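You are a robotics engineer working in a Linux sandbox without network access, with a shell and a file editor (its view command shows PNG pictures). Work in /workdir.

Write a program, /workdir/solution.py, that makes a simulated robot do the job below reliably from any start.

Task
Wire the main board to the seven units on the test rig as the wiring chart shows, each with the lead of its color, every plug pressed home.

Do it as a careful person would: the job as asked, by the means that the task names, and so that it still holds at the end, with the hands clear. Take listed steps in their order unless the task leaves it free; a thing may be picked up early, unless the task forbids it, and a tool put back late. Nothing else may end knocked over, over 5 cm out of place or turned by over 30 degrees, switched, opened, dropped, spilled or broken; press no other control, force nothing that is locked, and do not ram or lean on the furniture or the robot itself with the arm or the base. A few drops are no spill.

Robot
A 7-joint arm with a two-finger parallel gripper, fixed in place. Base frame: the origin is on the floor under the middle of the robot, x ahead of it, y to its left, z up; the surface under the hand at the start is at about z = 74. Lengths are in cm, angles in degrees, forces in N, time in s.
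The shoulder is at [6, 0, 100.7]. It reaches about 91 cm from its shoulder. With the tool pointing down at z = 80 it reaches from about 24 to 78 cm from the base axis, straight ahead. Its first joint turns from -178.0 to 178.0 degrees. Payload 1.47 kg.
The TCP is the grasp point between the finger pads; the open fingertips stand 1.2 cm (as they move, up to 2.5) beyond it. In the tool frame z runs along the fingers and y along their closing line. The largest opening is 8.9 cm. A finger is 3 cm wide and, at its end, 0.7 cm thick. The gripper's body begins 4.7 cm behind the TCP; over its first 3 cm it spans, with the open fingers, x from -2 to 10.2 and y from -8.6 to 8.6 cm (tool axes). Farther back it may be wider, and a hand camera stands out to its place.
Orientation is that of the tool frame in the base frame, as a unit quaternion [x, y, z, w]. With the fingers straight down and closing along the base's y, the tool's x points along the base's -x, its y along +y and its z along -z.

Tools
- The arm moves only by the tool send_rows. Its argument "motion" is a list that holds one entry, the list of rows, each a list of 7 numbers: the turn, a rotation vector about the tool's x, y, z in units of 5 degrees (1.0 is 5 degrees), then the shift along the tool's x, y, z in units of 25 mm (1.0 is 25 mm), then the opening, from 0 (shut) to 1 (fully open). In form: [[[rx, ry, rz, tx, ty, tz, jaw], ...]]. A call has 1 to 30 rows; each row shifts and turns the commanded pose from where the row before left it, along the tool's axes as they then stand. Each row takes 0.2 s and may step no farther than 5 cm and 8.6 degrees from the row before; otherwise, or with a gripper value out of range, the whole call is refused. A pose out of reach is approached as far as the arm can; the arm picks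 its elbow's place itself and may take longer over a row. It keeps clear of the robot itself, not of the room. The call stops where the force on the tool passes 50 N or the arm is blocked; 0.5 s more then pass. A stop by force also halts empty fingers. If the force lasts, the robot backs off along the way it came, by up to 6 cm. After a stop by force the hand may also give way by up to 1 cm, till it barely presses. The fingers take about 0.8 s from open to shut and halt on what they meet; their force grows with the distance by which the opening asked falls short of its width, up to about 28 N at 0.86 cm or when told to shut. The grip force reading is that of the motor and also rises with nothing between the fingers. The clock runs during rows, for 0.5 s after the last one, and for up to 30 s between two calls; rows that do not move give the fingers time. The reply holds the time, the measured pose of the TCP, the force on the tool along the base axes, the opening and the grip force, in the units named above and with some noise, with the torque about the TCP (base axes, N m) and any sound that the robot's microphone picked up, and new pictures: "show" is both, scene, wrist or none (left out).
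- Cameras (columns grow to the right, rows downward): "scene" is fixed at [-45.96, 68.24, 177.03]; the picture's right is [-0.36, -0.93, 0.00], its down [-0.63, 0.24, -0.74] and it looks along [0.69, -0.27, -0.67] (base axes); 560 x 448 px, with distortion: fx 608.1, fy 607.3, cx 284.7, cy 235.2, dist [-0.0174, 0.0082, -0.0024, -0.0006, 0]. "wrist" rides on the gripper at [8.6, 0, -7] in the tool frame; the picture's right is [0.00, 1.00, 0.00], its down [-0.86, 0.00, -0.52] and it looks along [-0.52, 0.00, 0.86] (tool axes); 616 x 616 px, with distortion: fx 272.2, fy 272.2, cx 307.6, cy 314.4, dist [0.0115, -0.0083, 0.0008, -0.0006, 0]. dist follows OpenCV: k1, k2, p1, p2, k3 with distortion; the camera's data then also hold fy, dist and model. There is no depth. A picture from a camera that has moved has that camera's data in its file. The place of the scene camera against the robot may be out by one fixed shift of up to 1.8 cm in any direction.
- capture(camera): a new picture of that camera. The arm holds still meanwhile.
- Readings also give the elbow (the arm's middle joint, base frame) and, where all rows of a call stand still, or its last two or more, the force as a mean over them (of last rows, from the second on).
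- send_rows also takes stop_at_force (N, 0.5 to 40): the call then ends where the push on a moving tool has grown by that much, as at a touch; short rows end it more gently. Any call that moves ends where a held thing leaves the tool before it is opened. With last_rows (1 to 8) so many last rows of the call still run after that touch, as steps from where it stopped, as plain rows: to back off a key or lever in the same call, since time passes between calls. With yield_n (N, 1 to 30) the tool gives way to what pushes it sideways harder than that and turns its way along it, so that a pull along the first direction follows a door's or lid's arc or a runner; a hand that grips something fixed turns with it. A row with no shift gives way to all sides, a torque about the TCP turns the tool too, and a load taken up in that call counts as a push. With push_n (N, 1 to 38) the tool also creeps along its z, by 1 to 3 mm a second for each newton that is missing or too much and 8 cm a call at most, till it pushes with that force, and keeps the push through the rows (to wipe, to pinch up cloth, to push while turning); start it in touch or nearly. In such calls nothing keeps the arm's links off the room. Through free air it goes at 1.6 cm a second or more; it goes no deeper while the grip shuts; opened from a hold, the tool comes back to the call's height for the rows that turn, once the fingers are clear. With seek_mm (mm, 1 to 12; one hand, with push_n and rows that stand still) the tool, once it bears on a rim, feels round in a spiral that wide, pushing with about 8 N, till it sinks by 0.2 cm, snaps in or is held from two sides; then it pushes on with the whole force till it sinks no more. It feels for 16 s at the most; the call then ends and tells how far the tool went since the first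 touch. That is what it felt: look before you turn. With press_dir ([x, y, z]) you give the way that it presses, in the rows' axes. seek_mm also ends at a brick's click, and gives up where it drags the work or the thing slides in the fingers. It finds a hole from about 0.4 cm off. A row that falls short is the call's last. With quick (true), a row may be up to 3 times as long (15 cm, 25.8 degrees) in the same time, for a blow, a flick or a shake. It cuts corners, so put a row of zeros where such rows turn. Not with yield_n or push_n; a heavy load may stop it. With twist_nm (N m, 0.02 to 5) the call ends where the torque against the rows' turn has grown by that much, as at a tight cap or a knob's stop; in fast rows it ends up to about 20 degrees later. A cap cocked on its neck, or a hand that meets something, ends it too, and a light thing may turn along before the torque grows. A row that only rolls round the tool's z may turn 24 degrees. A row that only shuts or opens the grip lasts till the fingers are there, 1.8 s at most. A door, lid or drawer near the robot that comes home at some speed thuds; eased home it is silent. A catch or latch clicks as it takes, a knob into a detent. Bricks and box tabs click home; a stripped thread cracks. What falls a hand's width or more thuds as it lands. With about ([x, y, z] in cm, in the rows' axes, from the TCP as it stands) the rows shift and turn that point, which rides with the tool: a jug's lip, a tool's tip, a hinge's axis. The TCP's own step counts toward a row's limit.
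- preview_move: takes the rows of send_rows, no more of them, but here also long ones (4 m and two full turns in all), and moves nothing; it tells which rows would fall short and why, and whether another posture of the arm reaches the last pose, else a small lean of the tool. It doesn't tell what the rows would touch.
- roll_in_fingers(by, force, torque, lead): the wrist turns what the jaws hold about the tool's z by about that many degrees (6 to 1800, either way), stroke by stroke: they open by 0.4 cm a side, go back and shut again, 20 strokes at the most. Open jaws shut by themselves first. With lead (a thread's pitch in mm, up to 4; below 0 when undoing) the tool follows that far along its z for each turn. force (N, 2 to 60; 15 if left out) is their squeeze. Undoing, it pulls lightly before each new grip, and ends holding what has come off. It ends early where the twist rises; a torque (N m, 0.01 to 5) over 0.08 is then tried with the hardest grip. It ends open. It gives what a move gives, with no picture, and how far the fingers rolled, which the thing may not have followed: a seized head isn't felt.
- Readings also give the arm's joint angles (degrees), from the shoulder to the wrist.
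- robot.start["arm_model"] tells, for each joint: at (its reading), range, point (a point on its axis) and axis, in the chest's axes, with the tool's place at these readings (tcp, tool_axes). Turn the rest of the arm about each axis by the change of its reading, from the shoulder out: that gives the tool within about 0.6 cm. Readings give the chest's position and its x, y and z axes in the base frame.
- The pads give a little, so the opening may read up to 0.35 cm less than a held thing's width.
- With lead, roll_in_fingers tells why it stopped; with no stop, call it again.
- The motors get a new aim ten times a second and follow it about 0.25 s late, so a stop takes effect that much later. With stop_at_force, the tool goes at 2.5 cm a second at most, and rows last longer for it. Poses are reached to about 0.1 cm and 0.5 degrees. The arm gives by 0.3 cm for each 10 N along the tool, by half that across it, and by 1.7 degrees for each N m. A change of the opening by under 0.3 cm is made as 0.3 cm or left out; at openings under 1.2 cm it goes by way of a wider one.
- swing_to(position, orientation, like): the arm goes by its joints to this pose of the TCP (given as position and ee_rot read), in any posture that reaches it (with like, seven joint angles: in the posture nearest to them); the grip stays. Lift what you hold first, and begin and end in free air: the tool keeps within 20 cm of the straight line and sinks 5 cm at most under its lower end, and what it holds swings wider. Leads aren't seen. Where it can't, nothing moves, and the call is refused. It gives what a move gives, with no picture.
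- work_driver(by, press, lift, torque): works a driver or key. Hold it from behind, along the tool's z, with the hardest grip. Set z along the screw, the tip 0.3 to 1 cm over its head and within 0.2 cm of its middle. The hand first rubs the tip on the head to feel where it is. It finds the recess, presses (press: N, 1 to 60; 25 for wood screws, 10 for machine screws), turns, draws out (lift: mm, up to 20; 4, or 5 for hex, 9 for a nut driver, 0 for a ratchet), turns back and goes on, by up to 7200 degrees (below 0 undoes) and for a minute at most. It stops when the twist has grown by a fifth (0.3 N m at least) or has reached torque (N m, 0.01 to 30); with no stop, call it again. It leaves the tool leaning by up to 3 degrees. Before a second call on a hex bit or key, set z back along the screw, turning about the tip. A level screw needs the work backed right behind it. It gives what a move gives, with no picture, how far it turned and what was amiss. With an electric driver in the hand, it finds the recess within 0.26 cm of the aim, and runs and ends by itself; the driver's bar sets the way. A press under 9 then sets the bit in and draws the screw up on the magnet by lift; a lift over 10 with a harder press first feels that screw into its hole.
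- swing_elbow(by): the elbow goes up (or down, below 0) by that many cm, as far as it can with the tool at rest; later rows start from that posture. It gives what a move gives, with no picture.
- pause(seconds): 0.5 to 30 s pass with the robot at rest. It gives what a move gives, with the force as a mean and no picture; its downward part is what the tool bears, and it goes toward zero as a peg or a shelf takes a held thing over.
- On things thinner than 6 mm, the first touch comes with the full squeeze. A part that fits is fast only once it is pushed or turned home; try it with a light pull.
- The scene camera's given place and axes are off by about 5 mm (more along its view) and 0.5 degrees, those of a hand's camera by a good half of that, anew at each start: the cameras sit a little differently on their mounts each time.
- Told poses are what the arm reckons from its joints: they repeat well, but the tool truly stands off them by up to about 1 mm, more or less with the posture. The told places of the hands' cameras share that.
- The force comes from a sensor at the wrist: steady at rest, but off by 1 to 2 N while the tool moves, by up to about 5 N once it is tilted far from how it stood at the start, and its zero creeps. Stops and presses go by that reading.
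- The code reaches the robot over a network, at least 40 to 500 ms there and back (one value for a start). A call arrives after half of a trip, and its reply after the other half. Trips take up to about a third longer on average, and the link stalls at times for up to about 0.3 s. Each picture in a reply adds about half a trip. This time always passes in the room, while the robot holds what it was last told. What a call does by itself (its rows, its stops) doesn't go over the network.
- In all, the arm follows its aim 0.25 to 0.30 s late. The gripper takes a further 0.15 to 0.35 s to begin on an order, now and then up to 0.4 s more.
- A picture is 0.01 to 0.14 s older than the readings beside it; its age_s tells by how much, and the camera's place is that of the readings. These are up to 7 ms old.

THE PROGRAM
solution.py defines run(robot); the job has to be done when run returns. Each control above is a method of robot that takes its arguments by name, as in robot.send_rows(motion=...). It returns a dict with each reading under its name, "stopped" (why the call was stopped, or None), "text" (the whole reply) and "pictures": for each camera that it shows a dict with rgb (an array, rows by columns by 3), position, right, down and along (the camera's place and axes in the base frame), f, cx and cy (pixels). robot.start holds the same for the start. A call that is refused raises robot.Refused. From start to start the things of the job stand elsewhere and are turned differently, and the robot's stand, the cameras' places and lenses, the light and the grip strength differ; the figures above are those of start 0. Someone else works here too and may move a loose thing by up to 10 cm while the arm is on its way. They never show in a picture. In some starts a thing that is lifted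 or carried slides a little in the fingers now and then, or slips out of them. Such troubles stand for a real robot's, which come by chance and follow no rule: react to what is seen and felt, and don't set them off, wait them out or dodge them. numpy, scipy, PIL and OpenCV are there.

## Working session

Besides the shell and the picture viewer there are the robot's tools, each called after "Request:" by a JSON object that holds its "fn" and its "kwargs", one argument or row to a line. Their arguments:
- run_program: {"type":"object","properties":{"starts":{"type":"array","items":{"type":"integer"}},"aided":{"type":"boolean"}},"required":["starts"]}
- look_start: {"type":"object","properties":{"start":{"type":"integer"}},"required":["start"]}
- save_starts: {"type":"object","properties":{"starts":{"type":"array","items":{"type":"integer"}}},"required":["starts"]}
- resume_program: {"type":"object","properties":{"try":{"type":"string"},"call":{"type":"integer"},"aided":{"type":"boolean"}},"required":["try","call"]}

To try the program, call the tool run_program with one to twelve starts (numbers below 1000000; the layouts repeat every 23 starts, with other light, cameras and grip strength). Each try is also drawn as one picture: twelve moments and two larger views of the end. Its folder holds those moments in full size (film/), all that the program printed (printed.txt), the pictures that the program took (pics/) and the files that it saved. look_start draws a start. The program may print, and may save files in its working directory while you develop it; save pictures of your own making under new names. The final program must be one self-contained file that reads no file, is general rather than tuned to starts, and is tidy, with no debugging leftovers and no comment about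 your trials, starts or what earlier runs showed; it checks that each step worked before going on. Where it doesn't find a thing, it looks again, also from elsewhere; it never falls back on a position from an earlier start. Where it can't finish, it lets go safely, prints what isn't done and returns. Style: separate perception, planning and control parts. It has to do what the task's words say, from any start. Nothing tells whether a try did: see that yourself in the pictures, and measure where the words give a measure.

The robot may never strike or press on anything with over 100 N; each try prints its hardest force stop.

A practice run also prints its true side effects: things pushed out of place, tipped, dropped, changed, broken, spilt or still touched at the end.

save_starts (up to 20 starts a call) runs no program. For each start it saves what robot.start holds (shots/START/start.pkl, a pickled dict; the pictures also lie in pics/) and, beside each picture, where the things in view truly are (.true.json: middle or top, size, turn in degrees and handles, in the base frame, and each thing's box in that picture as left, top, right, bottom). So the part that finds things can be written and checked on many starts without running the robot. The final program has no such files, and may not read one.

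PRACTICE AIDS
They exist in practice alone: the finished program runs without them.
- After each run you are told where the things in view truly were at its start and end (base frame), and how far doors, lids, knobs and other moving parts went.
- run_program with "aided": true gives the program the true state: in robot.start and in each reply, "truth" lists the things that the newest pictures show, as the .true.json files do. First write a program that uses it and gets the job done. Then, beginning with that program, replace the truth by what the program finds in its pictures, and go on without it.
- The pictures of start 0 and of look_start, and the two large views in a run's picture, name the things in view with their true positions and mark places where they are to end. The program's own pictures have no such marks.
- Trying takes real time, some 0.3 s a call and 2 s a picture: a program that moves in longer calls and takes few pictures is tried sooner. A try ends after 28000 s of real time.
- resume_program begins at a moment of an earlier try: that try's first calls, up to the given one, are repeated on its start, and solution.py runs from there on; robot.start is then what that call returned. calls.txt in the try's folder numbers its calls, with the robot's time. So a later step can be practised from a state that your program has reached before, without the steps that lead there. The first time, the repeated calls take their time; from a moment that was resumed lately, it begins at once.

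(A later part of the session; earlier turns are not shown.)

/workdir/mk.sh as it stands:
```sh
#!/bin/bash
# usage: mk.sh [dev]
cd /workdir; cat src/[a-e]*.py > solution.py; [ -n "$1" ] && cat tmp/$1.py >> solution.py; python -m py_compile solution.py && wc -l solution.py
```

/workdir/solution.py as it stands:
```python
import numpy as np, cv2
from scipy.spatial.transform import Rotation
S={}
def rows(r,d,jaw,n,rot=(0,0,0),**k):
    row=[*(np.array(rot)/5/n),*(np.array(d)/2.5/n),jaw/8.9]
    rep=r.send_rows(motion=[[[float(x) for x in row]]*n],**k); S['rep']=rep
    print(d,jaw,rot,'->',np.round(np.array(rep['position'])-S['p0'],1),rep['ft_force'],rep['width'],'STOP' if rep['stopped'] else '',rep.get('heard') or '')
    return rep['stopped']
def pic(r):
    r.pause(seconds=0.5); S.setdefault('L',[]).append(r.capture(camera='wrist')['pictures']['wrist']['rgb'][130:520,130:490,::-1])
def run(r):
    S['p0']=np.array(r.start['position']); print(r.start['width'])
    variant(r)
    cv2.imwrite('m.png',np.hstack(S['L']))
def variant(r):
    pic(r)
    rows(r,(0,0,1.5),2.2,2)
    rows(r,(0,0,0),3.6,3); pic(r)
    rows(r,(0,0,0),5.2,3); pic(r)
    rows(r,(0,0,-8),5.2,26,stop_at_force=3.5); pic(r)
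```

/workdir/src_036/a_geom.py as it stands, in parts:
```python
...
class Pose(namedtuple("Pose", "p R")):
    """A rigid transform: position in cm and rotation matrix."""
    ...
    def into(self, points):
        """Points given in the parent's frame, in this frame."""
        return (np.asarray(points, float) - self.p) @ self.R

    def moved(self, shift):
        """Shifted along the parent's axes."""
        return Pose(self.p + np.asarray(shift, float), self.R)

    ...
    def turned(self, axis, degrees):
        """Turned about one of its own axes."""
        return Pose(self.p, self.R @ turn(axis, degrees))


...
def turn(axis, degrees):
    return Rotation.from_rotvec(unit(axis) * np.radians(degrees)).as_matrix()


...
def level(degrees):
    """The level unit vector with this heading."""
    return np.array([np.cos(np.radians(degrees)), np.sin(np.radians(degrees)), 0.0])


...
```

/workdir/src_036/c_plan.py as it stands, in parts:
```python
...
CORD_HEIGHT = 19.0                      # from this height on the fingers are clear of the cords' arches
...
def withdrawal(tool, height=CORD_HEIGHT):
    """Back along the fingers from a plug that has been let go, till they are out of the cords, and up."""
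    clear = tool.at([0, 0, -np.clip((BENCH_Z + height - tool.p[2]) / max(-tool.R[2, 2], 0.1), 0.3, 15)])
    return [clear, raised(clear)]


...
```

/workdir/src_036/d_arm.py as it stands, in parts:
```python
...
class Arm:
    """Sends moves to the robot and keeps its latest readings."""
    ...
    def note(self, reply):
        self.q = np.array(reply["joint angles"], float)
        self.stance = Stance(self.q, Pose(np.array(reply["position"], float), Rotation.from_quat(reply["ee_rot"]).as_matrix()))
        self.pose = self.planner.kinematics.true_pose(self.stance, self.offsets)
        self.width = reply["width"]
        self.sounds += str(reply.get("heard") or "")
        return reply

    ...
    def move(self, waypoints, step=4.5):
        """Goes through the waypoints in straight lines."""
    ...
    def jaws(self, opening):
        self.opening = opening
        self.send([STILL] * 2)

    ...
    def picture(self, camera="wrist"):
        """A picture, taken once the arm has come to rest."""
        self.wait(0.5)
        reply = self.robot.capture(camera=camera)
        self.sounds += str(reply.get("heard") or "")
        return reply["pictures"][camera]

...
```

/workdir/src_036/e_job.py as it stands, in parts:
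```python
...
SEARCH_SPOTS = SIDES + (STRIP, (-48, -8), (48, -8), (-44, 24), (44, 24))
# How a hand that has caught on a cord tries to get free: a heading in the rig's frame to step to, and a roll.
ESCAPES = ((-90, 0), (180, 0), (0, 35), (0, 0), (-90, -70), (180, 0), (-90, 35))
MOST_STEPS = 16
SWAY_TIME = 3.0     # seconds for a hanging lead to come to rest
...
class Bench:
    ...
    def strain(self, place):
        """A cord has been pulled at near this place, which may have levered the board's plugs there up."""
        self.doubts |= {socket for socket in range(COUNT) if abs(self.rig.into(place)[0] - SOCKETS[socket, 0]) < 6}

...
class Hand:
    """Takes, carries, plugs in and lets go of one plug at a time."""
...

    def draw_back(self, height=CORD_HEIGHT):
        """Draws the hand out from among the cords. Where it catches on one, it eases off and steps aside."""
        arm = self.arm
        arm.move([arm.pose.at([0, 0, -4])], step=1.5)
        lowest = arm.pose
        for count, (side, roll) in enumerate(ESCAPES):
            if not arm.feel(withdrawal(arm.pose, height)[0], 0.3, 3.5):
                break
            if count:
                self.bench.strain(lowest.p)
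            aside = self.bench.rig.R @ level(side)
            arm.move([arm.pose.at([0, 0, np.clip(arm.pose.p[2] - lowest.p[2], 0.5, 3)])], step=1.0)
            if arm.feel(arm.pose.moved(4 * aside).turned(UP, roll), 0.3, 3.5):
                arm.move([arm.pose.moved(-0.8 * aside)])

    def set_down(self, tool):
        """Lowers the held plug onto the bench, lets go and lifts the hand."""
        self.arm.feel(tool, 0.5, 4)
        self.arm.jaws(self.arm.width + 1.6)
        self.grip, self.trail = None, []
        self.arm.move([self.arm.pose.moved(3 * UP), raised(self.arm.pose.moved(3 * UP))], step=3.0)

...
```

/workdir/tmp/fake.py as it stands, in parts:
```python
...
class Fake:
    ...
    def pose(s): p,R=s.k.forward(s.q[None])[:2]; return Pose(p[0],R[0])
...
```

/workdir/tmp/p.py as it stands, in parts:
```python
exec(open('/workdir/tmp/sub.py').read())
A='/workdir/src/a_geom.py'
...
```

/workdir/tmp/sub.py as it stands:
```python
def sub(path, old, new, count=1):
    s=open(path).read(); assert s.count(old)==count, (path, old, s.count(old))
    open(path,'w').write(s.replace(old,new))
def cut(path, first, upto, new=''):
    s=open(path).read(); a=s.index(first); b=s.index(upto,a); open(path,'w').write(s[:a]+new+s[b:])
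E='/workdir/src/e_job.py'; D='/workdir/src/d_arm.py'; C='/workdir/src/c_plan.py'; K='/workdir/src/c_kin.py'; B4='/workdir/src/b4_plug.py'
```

```bash
cd /workdir; python - <<'E'
exec(open('/workdir/tmp/sub.py').read())
sub(E,'''# How a hand that has caught on a cord tries to get free: a heading in the rig's frame to step to, and a roll.
ESCAPES = ((-90, 0), (180, 0), (0, 35), (0, 0), (-90, -70), (180, 0), (-90, 35))
''','''# How a hand that has caught on a cord tries to get free: an opening, a heading in the rig's frame to step to, and a roll.
ESCAPES = ((5.2, -90, 0), (7.0, 180, 0), (2.2, 0, 35), (5.2, 0, 0), (2.2, -90, -70), (7.0, 180, 0), (2.2, -90, 35))
''')
cut(E,'''    def draw_back(self''','''    def set_down(self''','''    def draw_back(self, height=CORD_HEIGHT):
        """Draws the hand out from among the cords. Where it catches on one, it eases off, opens and steps aside."""
        arm = self.arm
        arm.move([arm.pose.at([0, 0, -4])], step=1.5)
        lowest, before = arm.pose, arm.opening
        for count, (opening, side, roll) in enumerate(ESCAPES):
            if not arm.feel(withdrawal(arm.pose, height)[0], 0.3, 3.5):
                break
            arm.move([arm.pose.at([0, 0, np.clip(arm.pose.p[2] - lowest.p[2], 0.5, 3)])], step=1.0)
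            if self.grip is None:
                arm.jaws(opening)
            aside = self.bench.rig.R @ level(side)
            held_back = arm.feel(arm.pose.moved(4 * aside).turned(UP, roll), 0.3, 3.5)
            if held_back:
                arm.move([arm.pose.moved(-0.8 * aside)])
            if held_back or count:
                self.bench.strain(lowest.p)
        arm.opening = before

''')
E
diff -r src src_036; cat src/[a-e]*.py > solution.py; cat >> solution.py <<'E'

import types
def run(robot):
    a=Arm.__new__(Arm); a.robot=robot; a.opening=2.2; a.offsets=np.zeros(7); a.sounds=''
    a.planner=types.SimpleNamespace(kinematics=types.SimpleNamespace(true_pose=lambda s,o:s.tool)); a.note(robot.start)
    rig=Pose(np.array([44.7,-14.04,74.01]),turn(UP,-90))
    b=types.SimpleNamespace(rig=rig,strain=lambda p:print('strain'))
    h=Hand(a,b); L=[]; f=Arm.feel
    def feel(s,g,st,fo):
        r=f(s,g,st,fo); print('feel',r,rig.into(s.pose.p).round(1),s.width,s.sounds); L.append(s.picture()['rgb'][130:520,130:490,::-1]); return r
    Arm.feel=feel
    a.move([a.pose.at([0,0,5.3])],step=1.0); print(rig.into(a.pose.p)); L.append(a.picture()['rgb'][130:520,130:490,::-1])
    h.draw_back(); a.move([a.pose.moved(5*UP)]); print(a.width,a.sounds); L.append(a.picture()['rgb'][130:520,130:490,::-1])
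    cv2.imwrite('m.png',np.hstack(L))
E
```

```text
diff -r src/e_job.py src_036/e_job.py
8,9c8,9
< # How a hand that has caught on a cord tries to get free: an opening, a heading in the rig's frame to step to, and a roll.
< ESCAPES = ((5.2, -90, 0), (7.0, 180, 0), (2.2, 0, 35), (5.2, 0, 0), (2.2, -90, -70), (7.0, 180, 0), (2.2, -90, 35))
---
> # How a hand that has caught on a cord tries to get free: a heading in the rig's frame to step to, and a roll.
> ESCAPES = ((-90, 0), (180, 0), (0, 35), (0, 0), (-90, -70), (180, 0), (-90, 35))
411c411
<         """Draws the hand out from among the cords. Where it catches on one, it eases off, opens and steps aside."""
---
>         """Draws the hand out from among the cords. Where it catches on one, it eases off and steps aside."""
414,415c414,415
<         lowest, before = arm.pose, arm.opening
<         for count, (opening, side, roll) in enumerate(ESCAPES):
---
>         lowest = arm.pose
>         for count, (side, roll) in enumerate(ESCAPES):
418,420c418,419
<             arm.move([arm.pose.at([0, 0, np.clip(arm.pose.p[2] - lowest.p[2], 0.5, 3)])], step=1.0)
<             if self.grip is None:
<                 arm.jaws(opening)
---
>             if count:
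>                 self.bench.strain(lowest.p)
422,423c421,422
<             held_back = arm.feel(arm.pose.moved(4 * aside).turned(UP, roll), 0.3, 3.5)
<             if held_back:
---
>             arm.move([arm.pose.at([0, 0, np.clip(arm.pose.p[2] - lowest.p[2], 0.5, 3)])], step=1.0)
>             if arm.feel(arm.pose.moved(4 * aside).turned(UP, roll), 0.3, 3.5):
425,427d423
<             if held_back or count:
<                 self.bench.strain(lowest.p)
<         arm.opening = before
```

Request:
{"fn": "resume_program", "kwargs": {
  "try": "040_start225",
  "call": 726
}}

```text
start 225: the program ran to its end; ended at 1218 s after 18 calls; force stops 0; side effects: none; picture: runs/042_start225/film.png
truly, at the start (base frame, cm): red lead middle [47.5, -47.1, 74.4]; red plug middle [33.2, -46.5, 74.7], turned -94.0 degrees; red plug middle [61.8, -47.1, 74.7], turned -87.0 degrees; blue lead middle [50.8, 21.9, 74.3]; blue plug middle [36.6, 23.6, 74.7], turned -100.0 degrees; blue plug middle [64.8, 18.7, 74.7], turned -100.0 degrees; white lead middle [52.4, 10.6, 74.3]; white plug middle [38.1, 11.8, 74.6], turned -95.0 degrees; white plug middle [66.6, 9.1, 74.6], turned -95.0 degrees; yellow lead middle [42.2, -38.2, 74.3]; yellow plug middle [28.0, -36.0, 74.7], turned -98.0 degrees; yellow plug middle [56.5, -39.5, 74.7], turned -91.0 degrees; purple lead middle [55.1, -49.0, 74.3]; purple plug middle [40.9, -50.4, 74.6], turned -88.0 degrees; purple plug middle [69.3, -48.0, 74.6], turned -87.0 degrees; orange lead middle [43.6, 19.7, 74.3]
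truly, at the end (base frame, cm): red lead middle [47.5, 1.9, 82.0]; red plug middle [51.6, 5.2, 78.6], turned 30.0 degrees; red plug middle [44.7, -6.8, 79.0], turned 0.0 degrees; blue lead middle [48.5, 0.8, 83.4]; blue plug middle [51.6, -1.2, 78.6], turned 1.0 degrees; blue plug middle [44.7, -3.2, 79.0], turned 0.0 degrees; white lead middle [49.8, -13.7, 83.8]; white plug middle [51.6, -7.6, 78.6], turned 180.0 degrees; white plug middle [44.6, -17.7, 79.1], turned 180.0 degrees; yellow lead middle [49.2, -16.3, 83.7]; yellow plug middle [51.5, -14.0, 78.6], turned -90.0 degrees; yellow plug middle [44.7, -14.0, 79.0], turned 122.0 degrees; purple lead middle [48.2, -17.3, 84.8]; purple plug middle [51.5, -20.4, 78.6], turned 1.0 degrees; purple plug middle [44.7, -10.4, 79.0], turned 0.0 degrees; orange lead middle [50.1, -27.1, 82.5]
[12.77  5.11  6.78]
feel True [12.8  3.2 11.9] 2.2 
feel False [12.7 -0.3 10.6] 5.21 
feel False [12.8 -3.5 19. ] 5.21 
2.2
```

```bash
cd /workdir; cp -r src src_043; ./mk.sh; python -m pyflakes solution.py 2>&1 | head; awk 'length>130' solution.py | wc -l; grep -n -i -E "truth|debug|open\(|pickle|imwrite|trial|TODO" solution.py; grep -n "print(" solution.py; sed -n 1,60p solution.py
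```

```text
2065 solution.py
python3.13: No module named pyflakes
0
1286:    TRIAL_PUSH, HOME_PUSH, HARDEST_PUSH = 16.0, 20.0, 30.0
1382:            if force[2] >= (self.HOME_PUSH if home else self.HARDEST_PUSH if aligned or sunk > 0.07 else self.TRIAL_PUSH):
1539:    def in_the_open(self, place, view):
1591:            return allowed(point) and (on_rig(self.rig, point) or self.in_the_open(point, view))
2011:            print(f"{subject}: {setback}")
2055:            return print("Not done: no lead is connected.")
2061:            print(f"Not done: the {lead.colour} lead from J{lead.board + 1}.")
"""Wires the main board to the seven units of the test rig, as the wiring chart shows.

Perception finds the rig, reads the chart and fits the plugs' poses to the hand camera's pictures.
Planning chooses grips, arm postures and ways for which hand, arm and cords have room.
Control carries each plug to its socket, presses it home by force and sound, and checks the result.

Lengths are in cm, angles in degrees and forces in N.
"""

import contextlib
import functools
import itertools
from collections import namedtuple

import cv2
import numpy as np
from scipy.ndimage import map_coordinates
from scipy.optimize import least_squares, linear_sum_assignment
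from scipy.spatial.transform import Rotation

# ---------------------------------------------------------------- geometry

UP = np.array([0.0, 0.0, 1.0])
BENCH_Z = 74.0


class Pose(namedtuple("Pose", "p R")):
    """A rigid transform: position in cm and rotation matrix."""

    def __matmul__(self, other):
        return Pose(self.p + self.R @ other.p, self.R @ other.R)

    def inverse(self):
        return Pose(-self.R.T @ self.p, self.R.T)

    def out(self, points):
        """Points given in this frame, in the parent's frame."""
        return np.asarray(points, float) @ self.R.T + self.p

    def into(self, points):
        """Points given in the parent's frame, in this frame."""
        return (np.asarray(points, float) - self.p) @ self.R

    def moved(self, shift):
        """Shifted along the parent's axes."""
        return Pose(self.p + np.asarray(shift, float), self.R)

    def at(self, point):
        """Shifted along its own axes."""
        return Pose(self.out(point), self.R)

    def turned(self, axis, degrees):
        """Turned about one of its own axes."""
        return Pose(self.p, self.R @ turn(axis, degrees))


STILL = Pose(np.zeros(3), np.eye(3))


def unit(vector):
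```

View /workdir/runs/042_start225/m.png

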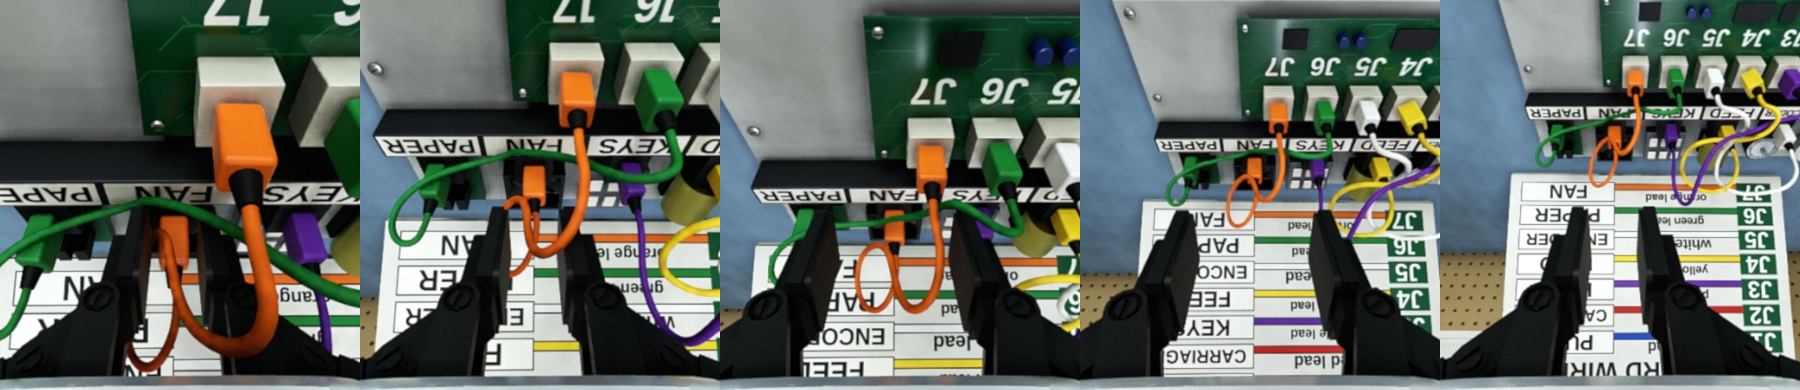

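```bash
cd /workdir; sed -i 's/TRIAL_PUSH/PROBING_PUSH/g' src/d_arm.py; rm -rf src_043; cp -r src src_043; ./mk.sh; awk 'length>130' solution.py; python - <<'E'
import ast,builtins,re
src=open('/workdir/solution.py').read(); t=ast.parse(src)
names=[n.name for n in ast.walk(t) if isinstance(n,(ast.FunctionDef,ast.ClassDef))]+[x.id for n in t.body if isinstance(n,ast.Assign) for tt in n.targets for x in ast.walk(tt) if isinstance(x,ast.Name)]
print('unused:',[n for n in names if len(re.findall(r'\b'+n+r'\b',src))<2])
import importlib.util
s=importlib.util.spec_from_file_location('s','/workdir/solution.py'); m=importlib.util.module_from_spec(s); s.loader.exec_module(m); print(m.run, m.Arm.PROBING_PUSH)
E
md5sum solution.py
```

```text
2065 solution.py
unused: ['run', '__matmul__']
<function run at 0x7f0e240918a0> 16.0
b2fb839ae66ed85c61310bf64a17e223  solution.py
```

Request:
{"fn": "run_program", "kwargs": {
  "starts": [300,302,304,306,308,310,312,314,316,318,320,322]
}}

```text
start 300: the program ran to its end; ended at 1331 s after 710 calls; force stops 0; side effects: none; picture: runs/043_start300/film.png
truly, at the start (base frame, cm): red lead middle [49.6, -47.3, 74.3]; red plug middle [35.3, -48.5, 74.7], turned -86.0 degrees; red plug middle [63.9, -46.3, 74.7], turned -86.0 degrees; blue lead middle [51.1, 23.2, 74.3]; blue plug middle [36.9, 24.9, 74.7], turned -97.0 degrees; blue plug middle [65.3, 21.4, 74.7], turned -97.0 degrees; white lead middle [45.7, 14.4, 74.3]; white plug middle [31.4, 15.2, 74.6], turned -94.0 degrees; white plug middle [60.0, 13.3, 74.6], turned -94.0 degrees; yellow lead middle [46.0, -41.7, 74.3]; yellow plug middle [31.7, -42.0, 74.7], turned -89.0 degrees; yellow plug middle [60.3, -41.6, 74.7], turned -89.0 degrees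; purple lead middle [50.9, -55.7, 74.3]; purple plug middle [36.7, -54.6, 74.6], turned -95.0 degrees; purple plug middle [65.2, -57.1, 74.6], turned -95.0 degrees; orange lead middle [42.2, 20.7, 74.3]
truly, at the end (base frame, cm): red lead middle [48.0, 2.0, 81.3]; red plug middle [51.6, 5.2, 78.6], turned 0.0 degrees; red plug middle [44.7, -6.7, 79.0], turned 2.0 degrees; blue lead middle [47.1, -0.2, 85.4]; blue plug middle [51.4, -1.2, 78.6], turned 2.0 degrees; blue plug middle [44.6, -3.2, 79.0], turned -1.0 degrees; white lead middle [50.3, -13.6, 83.8]; white plug middle [51.5, -7.6, 78.6], turned 180.0 degrees; white plug middle [44.6, -17.6, 79.1], turned -180.0 degrees; yellow lead middle [49.6, -16.2, 83.4]; yellow plug middle [51.6, -14.0, 78.6], turned -90.0 degrees; yellow plug middle [44.6, -14.0, 79.0], turned 120.0 degrees; purple lead middle [48.7, -17.3, 84.8]; purple plug middle [51.6, -20.5, 78.7], turned 1.0 degrees; purple plug middle [44.7, -10.4, 79.0], turned 1.0 degrees; orange lead middle [50.1, -26.9, 81.9]
green lead: the arm finds no way on with the plug

start 302: the program ran to its end; ended at 1485 s after 744 calls; force stops 0; side effects: none; picture: runs/043_start302/film.png
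truly, at the start (base frame, cm): red lead middle [58.5, -53.3, 74.5]; red plug middle [44.9, -57.2, 74.7], turned -84.0 degrees; red plug middle [70.5, -45.8, 74.7], turned -48.0 degrees; blue lead middle [65.2, 26.6, 74.3]; blue plug middle [50.9, 25.6, 74.7], turned -86.0 degrees; blue plug middle [79.5, 27.5, 74.7], turned -86.0 degrees; white lead middle [51.1, 11.7, 74.3]; white plug middle [37.4, 7.5, 74.6], turned -73.0 degrees; white plug middle [64.8, 15.7, 74.6], turned -73.0 degrees; yellow lead middle [53.7, -41.0, 74.3]; yellow plug middle [39.5, -43.1, 74.7], turned -82.0 degrees; yellow plug middle [67.9, -39.1, 74.7], turned -82.0 degrees; purple lead middle [56.9, -51.3, 74.3]; purple plug middle [42.8, -49.6, 74.6], turned -93.0 degrees; purple plug middle [70.8, -53.7, 74.6], turned -94.0 degrees; orange lead middle [52.0, 19.2, 74.3]
truly, at the end (base frame, cm): red lead middle [59.8, 0.9, 80.9]; red plug middle [61.5, 5.2, 78.6], turned -91.0 degrees; red plug middle [54.7, -6.8, 79.0], turned 90.0 degrees; blue lead middle [58.5, 0.5, 83.3]; blue plug middle [61.5, -1.2, 78.6], turned 1.0 degrees; blue plug middle [54.6, -3.2, 79.0], turned 0.0 degrees; white lead middle [60.4, -14.0, 83.5]; white plug middle [61.6, -7.6, 78.6], turned -180.0 degrees; white plug middle [54.6, -17.5, 79.1], turned -180.0 degrees; yellow lead middle [59.2, -14.4, 82.1]; yellow plug middle [61.6, -14.0, 78.6], turned -90.0 degrees; yellow plug middle [54.7, -14.0, 79.0], turned 121.0 degrees; purple lead middle [58.6, -17.0, 85.6]; purple plug middle [61.6, -20.5, 78.7], turned 1.0 degrees; purple plug middle [54.8, -10.4, 79.0], turned 0.0 degrees; orange lead middle [60.2, -27.1, 81.7]
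yellow lead: something is in the way of the yellow plug
blue lead: something is in the way of the blue plug

start 304: the program ran to its end; ended at 1215 s after 716 calls; force stops 0; side effects: none; picture: runs/043_start304/film.png
truly, at the start (base frame, cm): red lead middle [56.1, -47.1, 74.3]; red plug middle [42.6, -42.7, 74.7], turned -102.0 degrees; red plug middle [69.3, -52.5, 74.7], turned -108.0 degrees; blue lead middle [53.6, 20.0, 74.3]; blue plug middle [39.3, 19.9, 74.7], turned -90.0 degrees; blue plug middle [67.9, 19.9, 74.7], turned -90.0 degrees; white lead middle [57.9, 8.4, 74.3]; white plug middle [43.6, 7.8, 74.6], turned -88.0 degrees; white plug middle [72.2, 8.7, 74.6], turned -88.0 degrees; yellow lead middle [60.8, -47.2, 74.5]; yellow plug middle [46.6, -48.6, 74.7], turned -86.0 degrees; yellow plug middle [75.0, -45.1, 74.7], turned -79.0 degrees; purple lead middle [52.2, -58.1, 74.3]; purple plug middle [37.9, -58.8, 74.6], turned -88.0 degrees; purple plug middle [66.5, -57.6, 74.6], turned -88.0 degrees; orange lead middle [58.4, 15.4, 74.3]
truly, at the end (base frame, cm): red lead middle [58.1, -3.2, 81.3]; red plug middle [61.5, 0.2, 78.6], turned 0.0 degrees; red plug middle [54.7, -11.7, 79.0], turned 1.0 degrees; blue lead middle [57.9, -5.0, 84.9]; blue plug middle [61.5, -6.2, 78.6], turned 0.0 degrees; blue plug middle [54.6, -8.2, 79.0], turned 0.0 degrees; white lead middle [60.2, -18.5, 83.8]; white plug middle [61.6, -12.6, 78.6], turned 180.0 degrees; white plug middle [54.6, -22.6, 79.1], turned 180.0 degrees; yellow lead middle [59.7, -21.1, 83.5]; yellow plug middle [61.6, -19.0, 78.6], turned -91.0 degrees; yellow plug middle [54.7, -19.0, 79.0], turned 120.0 degrees; purple lead middle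 [58.5, -22.1, 84.7]; purple plug middle [61.6, -25.4, 78.7], turned 1.0 degrees; purple plug middle [54.7, -15.3, 79.0], turned 1.0 degrees; orange lead middle [59.7, -33.2, 81.5]

start 306: the program ran to its end; ended at 1287 s after 750 calls; force stops 0; side effects: none; picture: runs/043_start306/film.png
truly, at the start (base frame, cm): red lead middle [65.7, -41.0, 74.3]; red plug middle [51.4, -39.7, 74.7], turned -96.0 degrees; red plug middle [79.9, -42.6, 74.7], turned -96.0 degrees; blue lead middle [50.6, 30.6, 74.3]; blue plug middle [36.3, 30.8, 74.7], turned -91.0 degrees; blue plug middle [64.9, 30.2, 74.7], turned -91.0 degrees; white lead middle [56.7, 17.8, 74.3]; white plug middle [42.9, 14.1, 74.6], turned -75.0 degrees; white plug middle [70.6, 21.3, 74.6], turned -75.0 degrees; yellow lead middle [54.9, -37.4, 74.3]; yellow plug middle [40.7, -36.2, 74.7], turned -95.0 degrees; yellow plug middle [69.2, -38.8, 74.7], turned -95.0 degrees; purple lead middle [54.4, -49.1, 74.3]; purple plug middle [40.2, -50.7, 74.6], turned -84.0 degrees; purple plug middle [68.6, -47.6, 74.6], turned -84.0 degrees; orange lead middle [65.0, 23.8, 74.3]
truly, at the end (base frame, cm): red lead middle [58.3, 6.6, 81.1]; red plug middle [61.6, 10.2, 78.6], turned -1.0 degrees; red plug middle [54.7, -1.8, 79.0], turned 1.0 degrees; blue lead middle [58.7, 5.6, 83.2]; blue plug middle [61.6, 3.8, 78.6], turned 0.0 degrees; blue plug middle [54.6, 1.8, 79.0], turned 0.0 degrees; white lead middle [59.6, -7.5, 82.9]; white plug middle [61.5, -2.6, 78.6], turned 180.0 degrees; white plug middle [54.8, -12.6, 79.1], turned 179.0 degrees; yellow lead middle [60.4, -10.6, 82.4]; yellow plug middle [54.8, -9.0, 79.0], turned -61.0 degrees; yellow plug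 middle [61.6, -9.0, 78.6], turned 90.0 degrees; purple lead middle [59.2, -12.4, 84.4]; purple plug middle [61.5, -15.4, 78.6], turned 0.0 degrees; purple plug middle [54.8, -5.4, 79.0], turned 0.0 degrees; orange lead middle [61.1, -20.4, 80.6]
blue lead: something is in the way of the blue plug
orange lead: the orange plug is not where it was

start 308: the program ran to its end; ended at 1430 s after 881 calls; force stops 0; side effects: none; picture: runs/043_start308/film.png
truly, at the start (base frame, cm): red lead middle [74.9, 1.0, 74.3]; red plug middle [64.0, -8.4, 74.7], turned -50.0 degrees; red plug middle [85.9, 10.1, 74.7], turned -50.0 degrees; blue lead middle [33.6, 53.6, 74.8]; blue plug middle [20.9, 46.7, 74.9], turned -63.0 degrees; blue plug middle [46.0, 60.7, 74.7], turned -59.0 degrees; white lead middle [33.9, 44.5, 74.3]; white plug middle [27.9, 31.6, 74.6], turned -17.0 degrees; white plug middle [41.1, 56.7, 74.6], turned -26.0 degrees; yellow lead middle [78.3, 9.6, 74.3]; yellow plug middle [67.3, 0.4, 74.7], turned -50.0 degrees; yellow plug middle [89.3, 18.7, 74.7], turned -50.0 degrees; purple lead middle [82.0, 0.3, 74.3]; purple plug middle [72.3, -10.3, 74.6], turned -43.0 degrees; purple plug middle [91.7, 10.7, 74.6], turned -43.0 degrees; orange lead middle [25.2, 49.9, 74.3]
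truly, at the end (base frame, cm): red lead middle [43.7, 39.1, 81.1]; red plug middle [43.4, 43.7, 78.6], turned 45.0 degrees; red plug middle [47.0, 30.4, 79.0], turned 46.0 degrees; blue lead middle [33.4, 53.9, 74.7]; blue plug middle [21.0, 46.7, 74.9], turned -65.0 degrees; blue plug middle [45.6, 61.5, 74.7], turned -59.0 degrees; white lead middle [54.6, 29.8, 82.7]; white plug middle [52.4, 34.6, 78.6], turned -135.0 degrees; white plug middle [54.8, 22.7, 79.1], turned -136.0 degrees; yellow lead middle [57.1, 27.1, 83.2]; yellow plug middle [57.0, 30.1, 78.6], turned -46.0 degrees; yellow plug middle [52.1, 25.1, 79.0], turned 164.0 degrees; purple lead middle [57.0, 25.5, 85.1]; purple plug middle [61.5, 25.5, 78.7], turned 46.0 degrees; purple plug middle [49.5, 27.8, 79.0], turned 46.0 degrees; orange lead middle [25.2, 49.9, 74.3]
red lead: the arm fell short of its aim
bench: the arm fell short of its aim
blue lead: the arm fell short of its aim
bench: the arm fell short of its aim
blue lead: the blue lead was not found
bench: the arm fell short of its aim
blue lead: the blue lead was not found
blue lead: the blue lead was not found
blue lead: the blue lead was not found
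blue lead: the blue lead was not found
orange lead: the arm fell short of its aim
bench: the arm fell short of its aim
orange lead: the orange lead was not found
bench: the arm fell short of its aim
orange lead: the orange lead was not found
orange lead: the orange lead was not found
orange lead: the orange lead was not found
orange lead: the orange lead was not found
blue lead: the blue lead was not found
blue lead: the blue lead was not found
blue lead: the blue lead was not found
blue lead: the blue lead was not found
blue lead: the blue lead was not found
blue lead: the blue lead was not found
orange lead: the orange lead was not found
orange lead: the orange lead was not found
orange lead: the orange lead was not found
orange lead: the orange lead was not found
orange lead: the orange lead was not found
orange lead: the orange lead was not found
blue lead: the blue lead was not found
blue lead: the blue lead was not found
blue lead: the blue lead was not found
blue lead: the blue lead was not found
orange lead: the orange lead was not found
orange lead: the orange lead was not found
orange lead: the orange lead was not found
orange lead: the orange lead was not found
check: the plugs could not be checked
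check: the plugs could not be checked
check: the plugs could not be checked
Not done: the blue lead from J1.
Not done: the orange lead from J7.

start 310: the program ran to its end; ended at 1449 s after 862 calls; force stops 0; side effects: none; picture: runs/043_start310/film.png
truly, at the start (base frame, cm): red lead middle [66.1, -37.4, 74.3]; red plug middle [52.1, -40.2, 74.7], turned -80.0 degrees; red plug middle [80.2, -34.9, 74.7], turned -79.0 degrees; blue lead middle [69.2, 31.0, 74.3]; blue plug middle [54.9, 30.7, 74.7], turned -89.0 degrees; blue plug middle [83.5, 31.1, 74.7], turned -89.0 degrees; white lead middle [62.2, 20.8, 74.3]; white plug middle [48.1, 18.7, 74.6], turned -82.0 degrees; white plug middle [76.4, 22.7, 74.6], turned -82.0 degrees; yellow lead middle [56.4, -38.0, 74.5]; yellow plug middle [42.2, -36.1, 74.7], turned -98.0 degrees; yellow plug middle [70.5, -40.1, 74.7], turned -98.0 degrees; purple lead middle [58.4, -44.7, 74.3]; purple plug middle [44.1, -45.5, 74.6], turned -87.0 degrees; purple plug middle [72.7, -44.1, 74.6], turned -87.0 degrees; orange lead middle [68.5, 24.4, 74.3]
truly, at the end (base frame, cm): red lead middle [63.0, 6.7, 81.2]; red plug middle [66.6, 10.2, 78.6], turned 0.0 degrees; red plug middle [59.7, -1.8, 79.0], turned 1.0 degrees; blue lead middle [64.0, 5.6, 83.2]; blue plug middle [66.6, 3.8, 78.6], turned 0.0 degrees; blue plug middle [59.6, 1.8, 79.0], turned 0.0 degrees; white lead middle [65.3, -8.0, 85.4]; white plug middle [59.7, -12.6, 79.0], turned -2.0 degrees; white plug middle [66.6, -2.6, 78.6], turned -1.0 degrees; yellow lead middle [65.2, -8.8, 81.3]; yellow plug middle [66.6, -9.0, 78.6], turned -90.0 degrees; yellow plug middle [59.6, -9.0, 79.0], turned 92.0 degrees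; purple lead middle [64.0, -12.3, 84.8]; purple plug middle [66.6, -15.5, 78.7], turned 1.0 degrees; purple plug middle [59.7, -5.4, 79.0], turned 0.0 degrees; orange lead middle [63.7, -22.9, 83.5]
red lead: the arm finds no pose from which to look
red lead: the arm finds no pose from which to look

start 312: the program ran to its end; ended at 1221 s after 725 calls; force stops 0; side effects: none; picture: runs/043_start312/film.png
truly, at the start (base frame, cm): red lead middle [51.9, -50.5, 74.3]; red plug middle [37.6, -51.1, 74.7], turned -88.0 degrees; red plug middle [66.2, -50.1, 74.7], turned -88.0 degrees; blue lead middle [59.0, 23.3, 74.3]; blue plug middle [45.0, 20.5, 74.7], turned -79.0 degrees; blue plug middle [73.1, 25.8, 74.7], turned -79.0 degrees; white lead middle [61.1, 9.4, 74.3]; white plug middle [46.9, 11.3, 74.6], turned -97.0 degrees; white plug middle [75.2, 7.1, 74.6], turned -99.0 degrees; yellow lead middle [45.9, -45.9, 74.3]; yellow plug middle [31.7, -43.8, 74.7], turned -99.0 degrees; yellow plug middle [60.1, -48.2, 74.7], turned -99.0 degrees; purple lead middle [48.3, -57.5, 74.3]; purple plug middle [34.0, -57.1, 74.6], turned -92.0 degrees; purple plug middle [62.6, -58.1, 74.6], turned -92.0 degrees; orange lead middle [52.7, 13.6, 74.3]
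truly, at the end (base frame, cm): red lead middle [53.1, -3.1, 81.4]; red plug middle [56.5, 0.2, 78.6], turned 0.0 degrees; red plug middle [49.7, -11.7, 79.0], turned 1.0 degrees; blue lead middle [52.4, -5.2, 85.6]; blue plug middle [56.4, -6.2, 78.6], turned 2.0 degrees; blue plug middle [49.6, -8.1, 79.1], turned 1.0 degrees; white lead middle [55.2, -18.5, 83.8]; white plug middle [56.6, -12.6, 78.6], turned 180.0 degrees; white plug middle [49.6, -22.6, 79.1], turned -180.0 degrees; yellow lead middle [54.6, -21.1, 83.5]; yellow plug middle [56.6, -19.0, 78.6], turned -90.0 degrees; yellow plug middle [49.6, -19.0, 79.0], turned 120.0 degrees; purple lead middle [53.0, -22.3, 84.8]; purple plug middle [56.6, -25.4, 78.7], turned 1.0 degrees; purple plug middle [49.7, -15.4, 79.0], turned 0.0 degrees; orange lead middle [56.0, -29.7, 80.6]
orange lead: the arm was stopped: stopped in row 4: the held thing left the tool; the commanded pose is now the measured one

start 314: the program ran to its end; ended at 1528 s after 905 calls; force stops 0; side effects: none; picture: runs/043_start314/film.png
truly, at the start (base frame, cm): red lead middle [58.5, -45.9, 74.5]; red plug middle [44.8, -50.3, 74.7], turned -74.0 degrees; red plug middle [72.1, -41.5, 74.7], turned -70.0 degrees; blue lead middle [48.6, 20.2, 74.3]; blue plug middle [34.3, 19.6, 74.7], turned -88.0 degrees; blue plug middle [63.0, 20.6, 74.7], turned -88.0 degrees; white lead middle [57.0, 13.3, 74.3]; white plug middle [43.1, 9.7, 74.6], turned -72.0 degrees; white plug middle [71.0, 16.0, 74.6], turned -77.0 degrees; yellow lead middle [54.1, -46.7, 74.3]; yellow plug middle [40.0, -44.7, 74.7], turned -88.0 degrees; yellow plug middle [67.7, -50.5, 74.7], turned -101.0 degrees; purple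 lead middle [46.7, -52.3, 74.3]; purple plug middle [32.6, -50.2, 74.6], turned -99.0 degrees; purple plug middle [60.8, -54.6, 74.6], turned -99.0 degrees; orange lead middle [48.7, 8.3, 74.3]
truly, at the end (base frame, cm): red lead middle [53.5, -3.2, 80.9]; red plug middle [56.6, 0.2, 78.6], turned 0.0 degrees; red plug middle [49.7, -11.7, 79.0], turned 1.0 degrees; blue lead middle [53.1, -3.8, 84.6]; blue plug middle [56.4, -6.2, 78.6], turned -26.0 degrees; blue plug middle [49.7, -8.1, 79.1], turned 3.0 degrees; white lead middle [55.2, -18.7, 83.8]; white plug middle [56.6, -12.6, 78.6], turned 180.0 degrees; white plug middle [49.6, -22.6, 79.1], turned -179.0 degrees; yellow lead middle [54.3, -21.2, 83.4]; yellow plug middle [56.6, -19.0, 78.6], turned -91.0 degrees; yellow plug middle [49.6, -19.0, 79.0], turned 120.0 degrees; purple lead middle [52.9, -22.3, 84.7]; purple plug middle [56.6, -25.5, 78.7], turned 1.0 degrees; purple plug middle [49.7, -15.4, 79.0], turned 0.0 degrees; orange lead middle [56.3, -29.5, 81.0]
green lead: the arm finds no way on with the plug
red lead: the plug has given way in the fingers
red lead: the arm finds no pose from which to look
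red lead: something is in the way of the red plug

start 316: the program ran to its end; ended at 1202 s after 706 calls; force stops 0; side effects: none; picture: runs/043_start316/film.png
truly, at the start (base frame, cm): red lead middle [58.1, -49.9, 74.3]; red plug middle [43.8, -48.9, 74.7], turned -95.0 degrees; red plug middle [72.4, -51.2, 74.7], turned -95.0 degrees; blue lead middle [46.5, 19.5, 74.3]; blue plug middle [32.2, 21.1, 74.7], turned -97.0 degrees; blue plug middle [60.7, 17.6, 74.7], turned -97.0 degrees; white lead middle [56.0, 5.6, 74.3]; white plug middle [41.8, 7.3, 74.6], turned -98.0 degrees; white plug middle [70.1, 3.5, 74.6], turned -98.0 degrees; yellow lead middle [47.2, -45.2, 74.3]; yellow plug middle [32.9, -44.3, 74.7], turned -94.0 degrees; yellow plug middle [61.4, -46.3, 74.7], turned -94.0 degrees; purple lead middle [50.5, -60.6, 74.3]; purple plug middle [36.3, -62.7, 74.6], turned -82.0 degrees; purple plug middle [64.6, -58.7, 74.6], turned -82.0 degrees; orange lead middle [54.9, 14.3, 74.3]
truly, at the end (base frame, cm): red lead middle [52.4, -3.1, 82.2]; red plug middle [56.6, 0.2, 78.6], turned 30.0 degrees; red plug middle [49.7, -11.8, 79.0], turned 1.0 degrees; blue lead middle [52.4, -5.2, 85.3]; blue plug middle [56.4, -6.2, 78.6], turned 1.0 degrees; blue plug middle [49.6, -8.2, 79.0], turned -1.0 degrees; white lead middle [54.4, -16.1, 84.6]; white plug middle [49.6, -22.6, 79.1], turned 0.0 degrees; white plug middle [56.6, -12.6, 78.7], turned -1.0 degrees; yellow lead middle [54.7, -21.3, 83.2]; yellow plug middle [56.6, -19.0, 78.6], turned -90.0 degrees; yellow plug middle [49.6, -19.0, 79.0], turned 120.0 degrees; purple lead middle [53.8, -22.3, 84.9]; purple plug middle [56.6, -25.4, 78.6],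 turned 1.0 degrees; purple plug middle [49.7, -15.4, 79.0], turned 1.0 degrees; orange lead middle [54.9, -32.0, 81.9]

start 318: the program ran to its end; ended at 1253 s after 771 calls; force stops 0; side effects: none; picture: runs/043_start318/film.png
truly, at the start (base frame, cm): red lead middle [56.0, -45.8, 74.3]; red plug middle [42.4, -50.4, 74.7], turned -74.0 degrees; red plug middle [69.5, -41.1, 74.7], turned -71.0 degrees; blue lead middle [47.7, 19.7, 74.3]; blue plug middle [33.4, 18.2, 74.7], turned -84.0 degrees; blue plug middle [61.9, 21.0, 74.7], turned -84.0 degrees; white lead middle [60.8, 10.3, 74.3]; white plug middle [46.7, 8.2, 74.6], turned -82.0 degrees; white plug middle [75.0, 12.2, 74.6], turned -82.0 degrees; yellow lead middle [47.7, -43.4, 74.5]; yellow plug middle [33.6, -40.9, 74.7], turned -102.0 degrees; yellow plug middle [61.8, -46.2, 74.7], turned -103.0 degrees; purple lead middle [50.6, -59.5, 74.3]; purple plug middle [37.0, -64.0, 74.6], turned -72.0 degrees; purple plug middle [64.2, -55.3, 74.6], turned -72.0 degrees; orange lead middle [53.2, 13.5, 74.3]
truly, at the end (base frame, cm): red lead middle [52.9, -3.1, 81.4]; red plug middle [56.6, 0.2, 78.6], turned -1.0 degrees; red plug middle [49.7, -11.8, 79.0], turned 0.0 degrees; blue lead middle [53.2, -5.2, 84.1]; blue plug middle [56.5, -6.2, 78.6], turned 1.0 degrees; blue plug middle [49.6, -8.2, 79.0], turned 0.0 degrees; white lead middle [55.5, -18.9, 83.5]; white plug middle [56.6, -12.6, 78.6], turned 180.0 degrees; white plug middle [49.6, -22.6, 79.1], turned 180.0 degrees; yellow lead middle [55.7, -21.3, 84.6]; yellow plug middle [49.7, -19.1, 79.0], turned -60.0 degrees; yellow plug middle [56.6, -19.0, 78.6], turned 0.0 degrees; purple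 lead middle [54.6, -20.3, 82.3]; purple plug middle [49.7, -15.4, 79.0], turned -179.0 degrees; purple plug middle [56.6, -25.4, 78.6], turned 180.0 degrees; orange lead middle [54.9, -32.0, 81.7]
purple lead: the arm finds no way on with the plug

start 320: the program ran to its end; ended at 1154 s after 691 calls; force stops 0; side effects: none; picture: runs/043_start320/film.png
truly, at the start (base frame, cm): red lead middle [47.9, -48.7, 74.3]; red plug middle [33.5, -48.9, 74.7], turned -90.0 degrees; red plug middle [62.2, -48.7, 74.7], turned -90.0 degrees; blue lead middle [50.2, 23.8, 74.3]; blue plug middle [35.9, 24.3, 74.7], turned -93.0 degrees; blue plug middle [64.5, 23.0, 74.7], turned -93.0 degrees; white lead middle [52.7, 13.8, 74.3]; white plug middle [38.7, 11.2, 74.6], turned -80.0 degrees; white plug middle [66.8, 16.1, 74.6], turned -80.0 degrees; yellow lead middle [44.3, -41.4, 74.3]; yellow plug middle [30.0, -42.2, 74.7], turned -87.0 degrees; yellow plug middle [58.6, -40.8, 74.7], turned -87.0 degrees; purple lead middle [48.5, -56.3, 74.3]; purple plug middle [34.4, -54.0, 74.6], turned -100.0 degrees; purple plug middle [62.5, -58.8, 74.6], turned -100.0 degrees; orange lead middle [42.7, 21.0, 74.3]
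truly, at the end (base frame, cm): red lead middle [48.2, 1.9, 81.1]; red plug middle [51.6, 5.2, 78.6], turned 0.0 degrees; red plug middle [44.7, -6.7, 79.0], turned 0.0 degrees; blue lead middle [48.3, 0.1, 84.8]; blue plug middle [51.5, -1.2, 78.6], turned 1.0 degrees; blue plug middle [44.7, -3.2, 79.0], turned 0.0 degrees; white lead middle [49.2, -12.8, 83.6]; white plug middle [51.5, -7.6, 78.6], turned 180.0 degrees; white plug middle [44.8, -17.7, 79.1], turned 180.0 degrees; yellow lead middle [49.6, -16.1, 83.0]; yellow plug middle [51.6, -14.0, 78.6], turned -90.0 degrees; yellow plug middle [44.6, -14.0, 79.0], turned 119.0 degrees; purple lead middle [48.0, -17.4, 84.8]; purple plug middle [51.6, -20.4, 78.7], turned 1.0 degrees; purple plug middle [44.7, -10.4, 79.0], turned 0.0 degrees; orange lead middle [50.2, -25.7, 81.5]

start 322: the program ran to its end; ended at 1958 s after 1250 calls; force stops 0; side effects: none; picture: runs/043_start322/film.png
truly, at the start (base frame, cm): red lead middle [69.5, 5.9, 74.5]; red plug middle [56.2, 0.6, 74.7], turned -69.0 degrees; red plug middle [82.9, 10.9, 74.7], turned -70.0 degrees; blue lead middle [30.5, 61.0, 74.8]; blue plug middle [19.9, 51.4, 74.7], turned -48.0 degrees; blue plug middle [41.2, 70.5, 74.7], turned -48.0 degrees; white lead middle [29.2, 43.5, 74.3]; white plug middle [19.3, 33.2, 74.6], turned -44.0 degrees; white plug middle [39.3, 53.6, 74.6], turned -44.0 degrees; yellow lead middle [78.6, 9.6, 74.3]; yellow plug middle [68.1, -0.2, 74.7], turned -47.0 degrees; yellow plug middle [89.1, 19.3, 74.7], turned -47.0 degrees; purple lead middle [75.2, -2.2, 74.3]; purple plug middle [64.6, -11.8, 74.6], turned -48.0 degrees; purple plug middle [85.8, 7.3, 74.6], turned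 -48.0 degrees; orange lead middle [29.3, 52.8, 74.3]
truly, at the end (base frame, cm): red lead middle [43.8, 39.0, 81.1]; red plug middle [43.4, 43.7, 78.6], turned 45.0 degrees; red plug middle [47.0, 30.3, 79.0], turned 46.0 degrees; blue lead middle [45.0, 39.3, 82.3]; blue plug middle [47.9, 39.1, 78.6], turned 45.0 degrees; blue plug middle [44.5, 32.8, 79.0], turned 45.0 degrees; white lead middle [55.2, 28.8, 83.8]; white plug middle [52.4, 34.6, 78.6], turned -135.0 degrees; white plug middle [54.7, 22.6, 79.1], turned -135.0 degrees; yellow lead middle [56.3, 26.3, 83.6]; yellow plug middle [56.9, 30.1, 78.6], turned -46.0 degrees; yellow plug middle [52.0, 25.2, 79.0], turned 166.0 degrees; purple lead middle [55.6, 24.5, 85.0]; purple plug middle [61.5, 25.5, 78.6], turned 45.0 degrees; purple plug middle [49.6, 27.7, 79.1], turned 45.0 degrees; orange lead middle [65.5, 19.7, 80.9]
purple lead: the arm was stopped: stopped in row 6: the held thing left the tool; the commanded pose is now the measured one
blue lead: the arm finds no way on with the plug
purple lead: the fingers did not close squarely on the purple plug
purple lead: the free purple plug cannot be taken
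purple lead: the free purple plug cannot be taken
purple lead: the fingers did not close squarely on the purple plug
purple lead: the fingers did not close squarely on the purple plug
purple lead: the fingers did not close squarely on the purple plug
```

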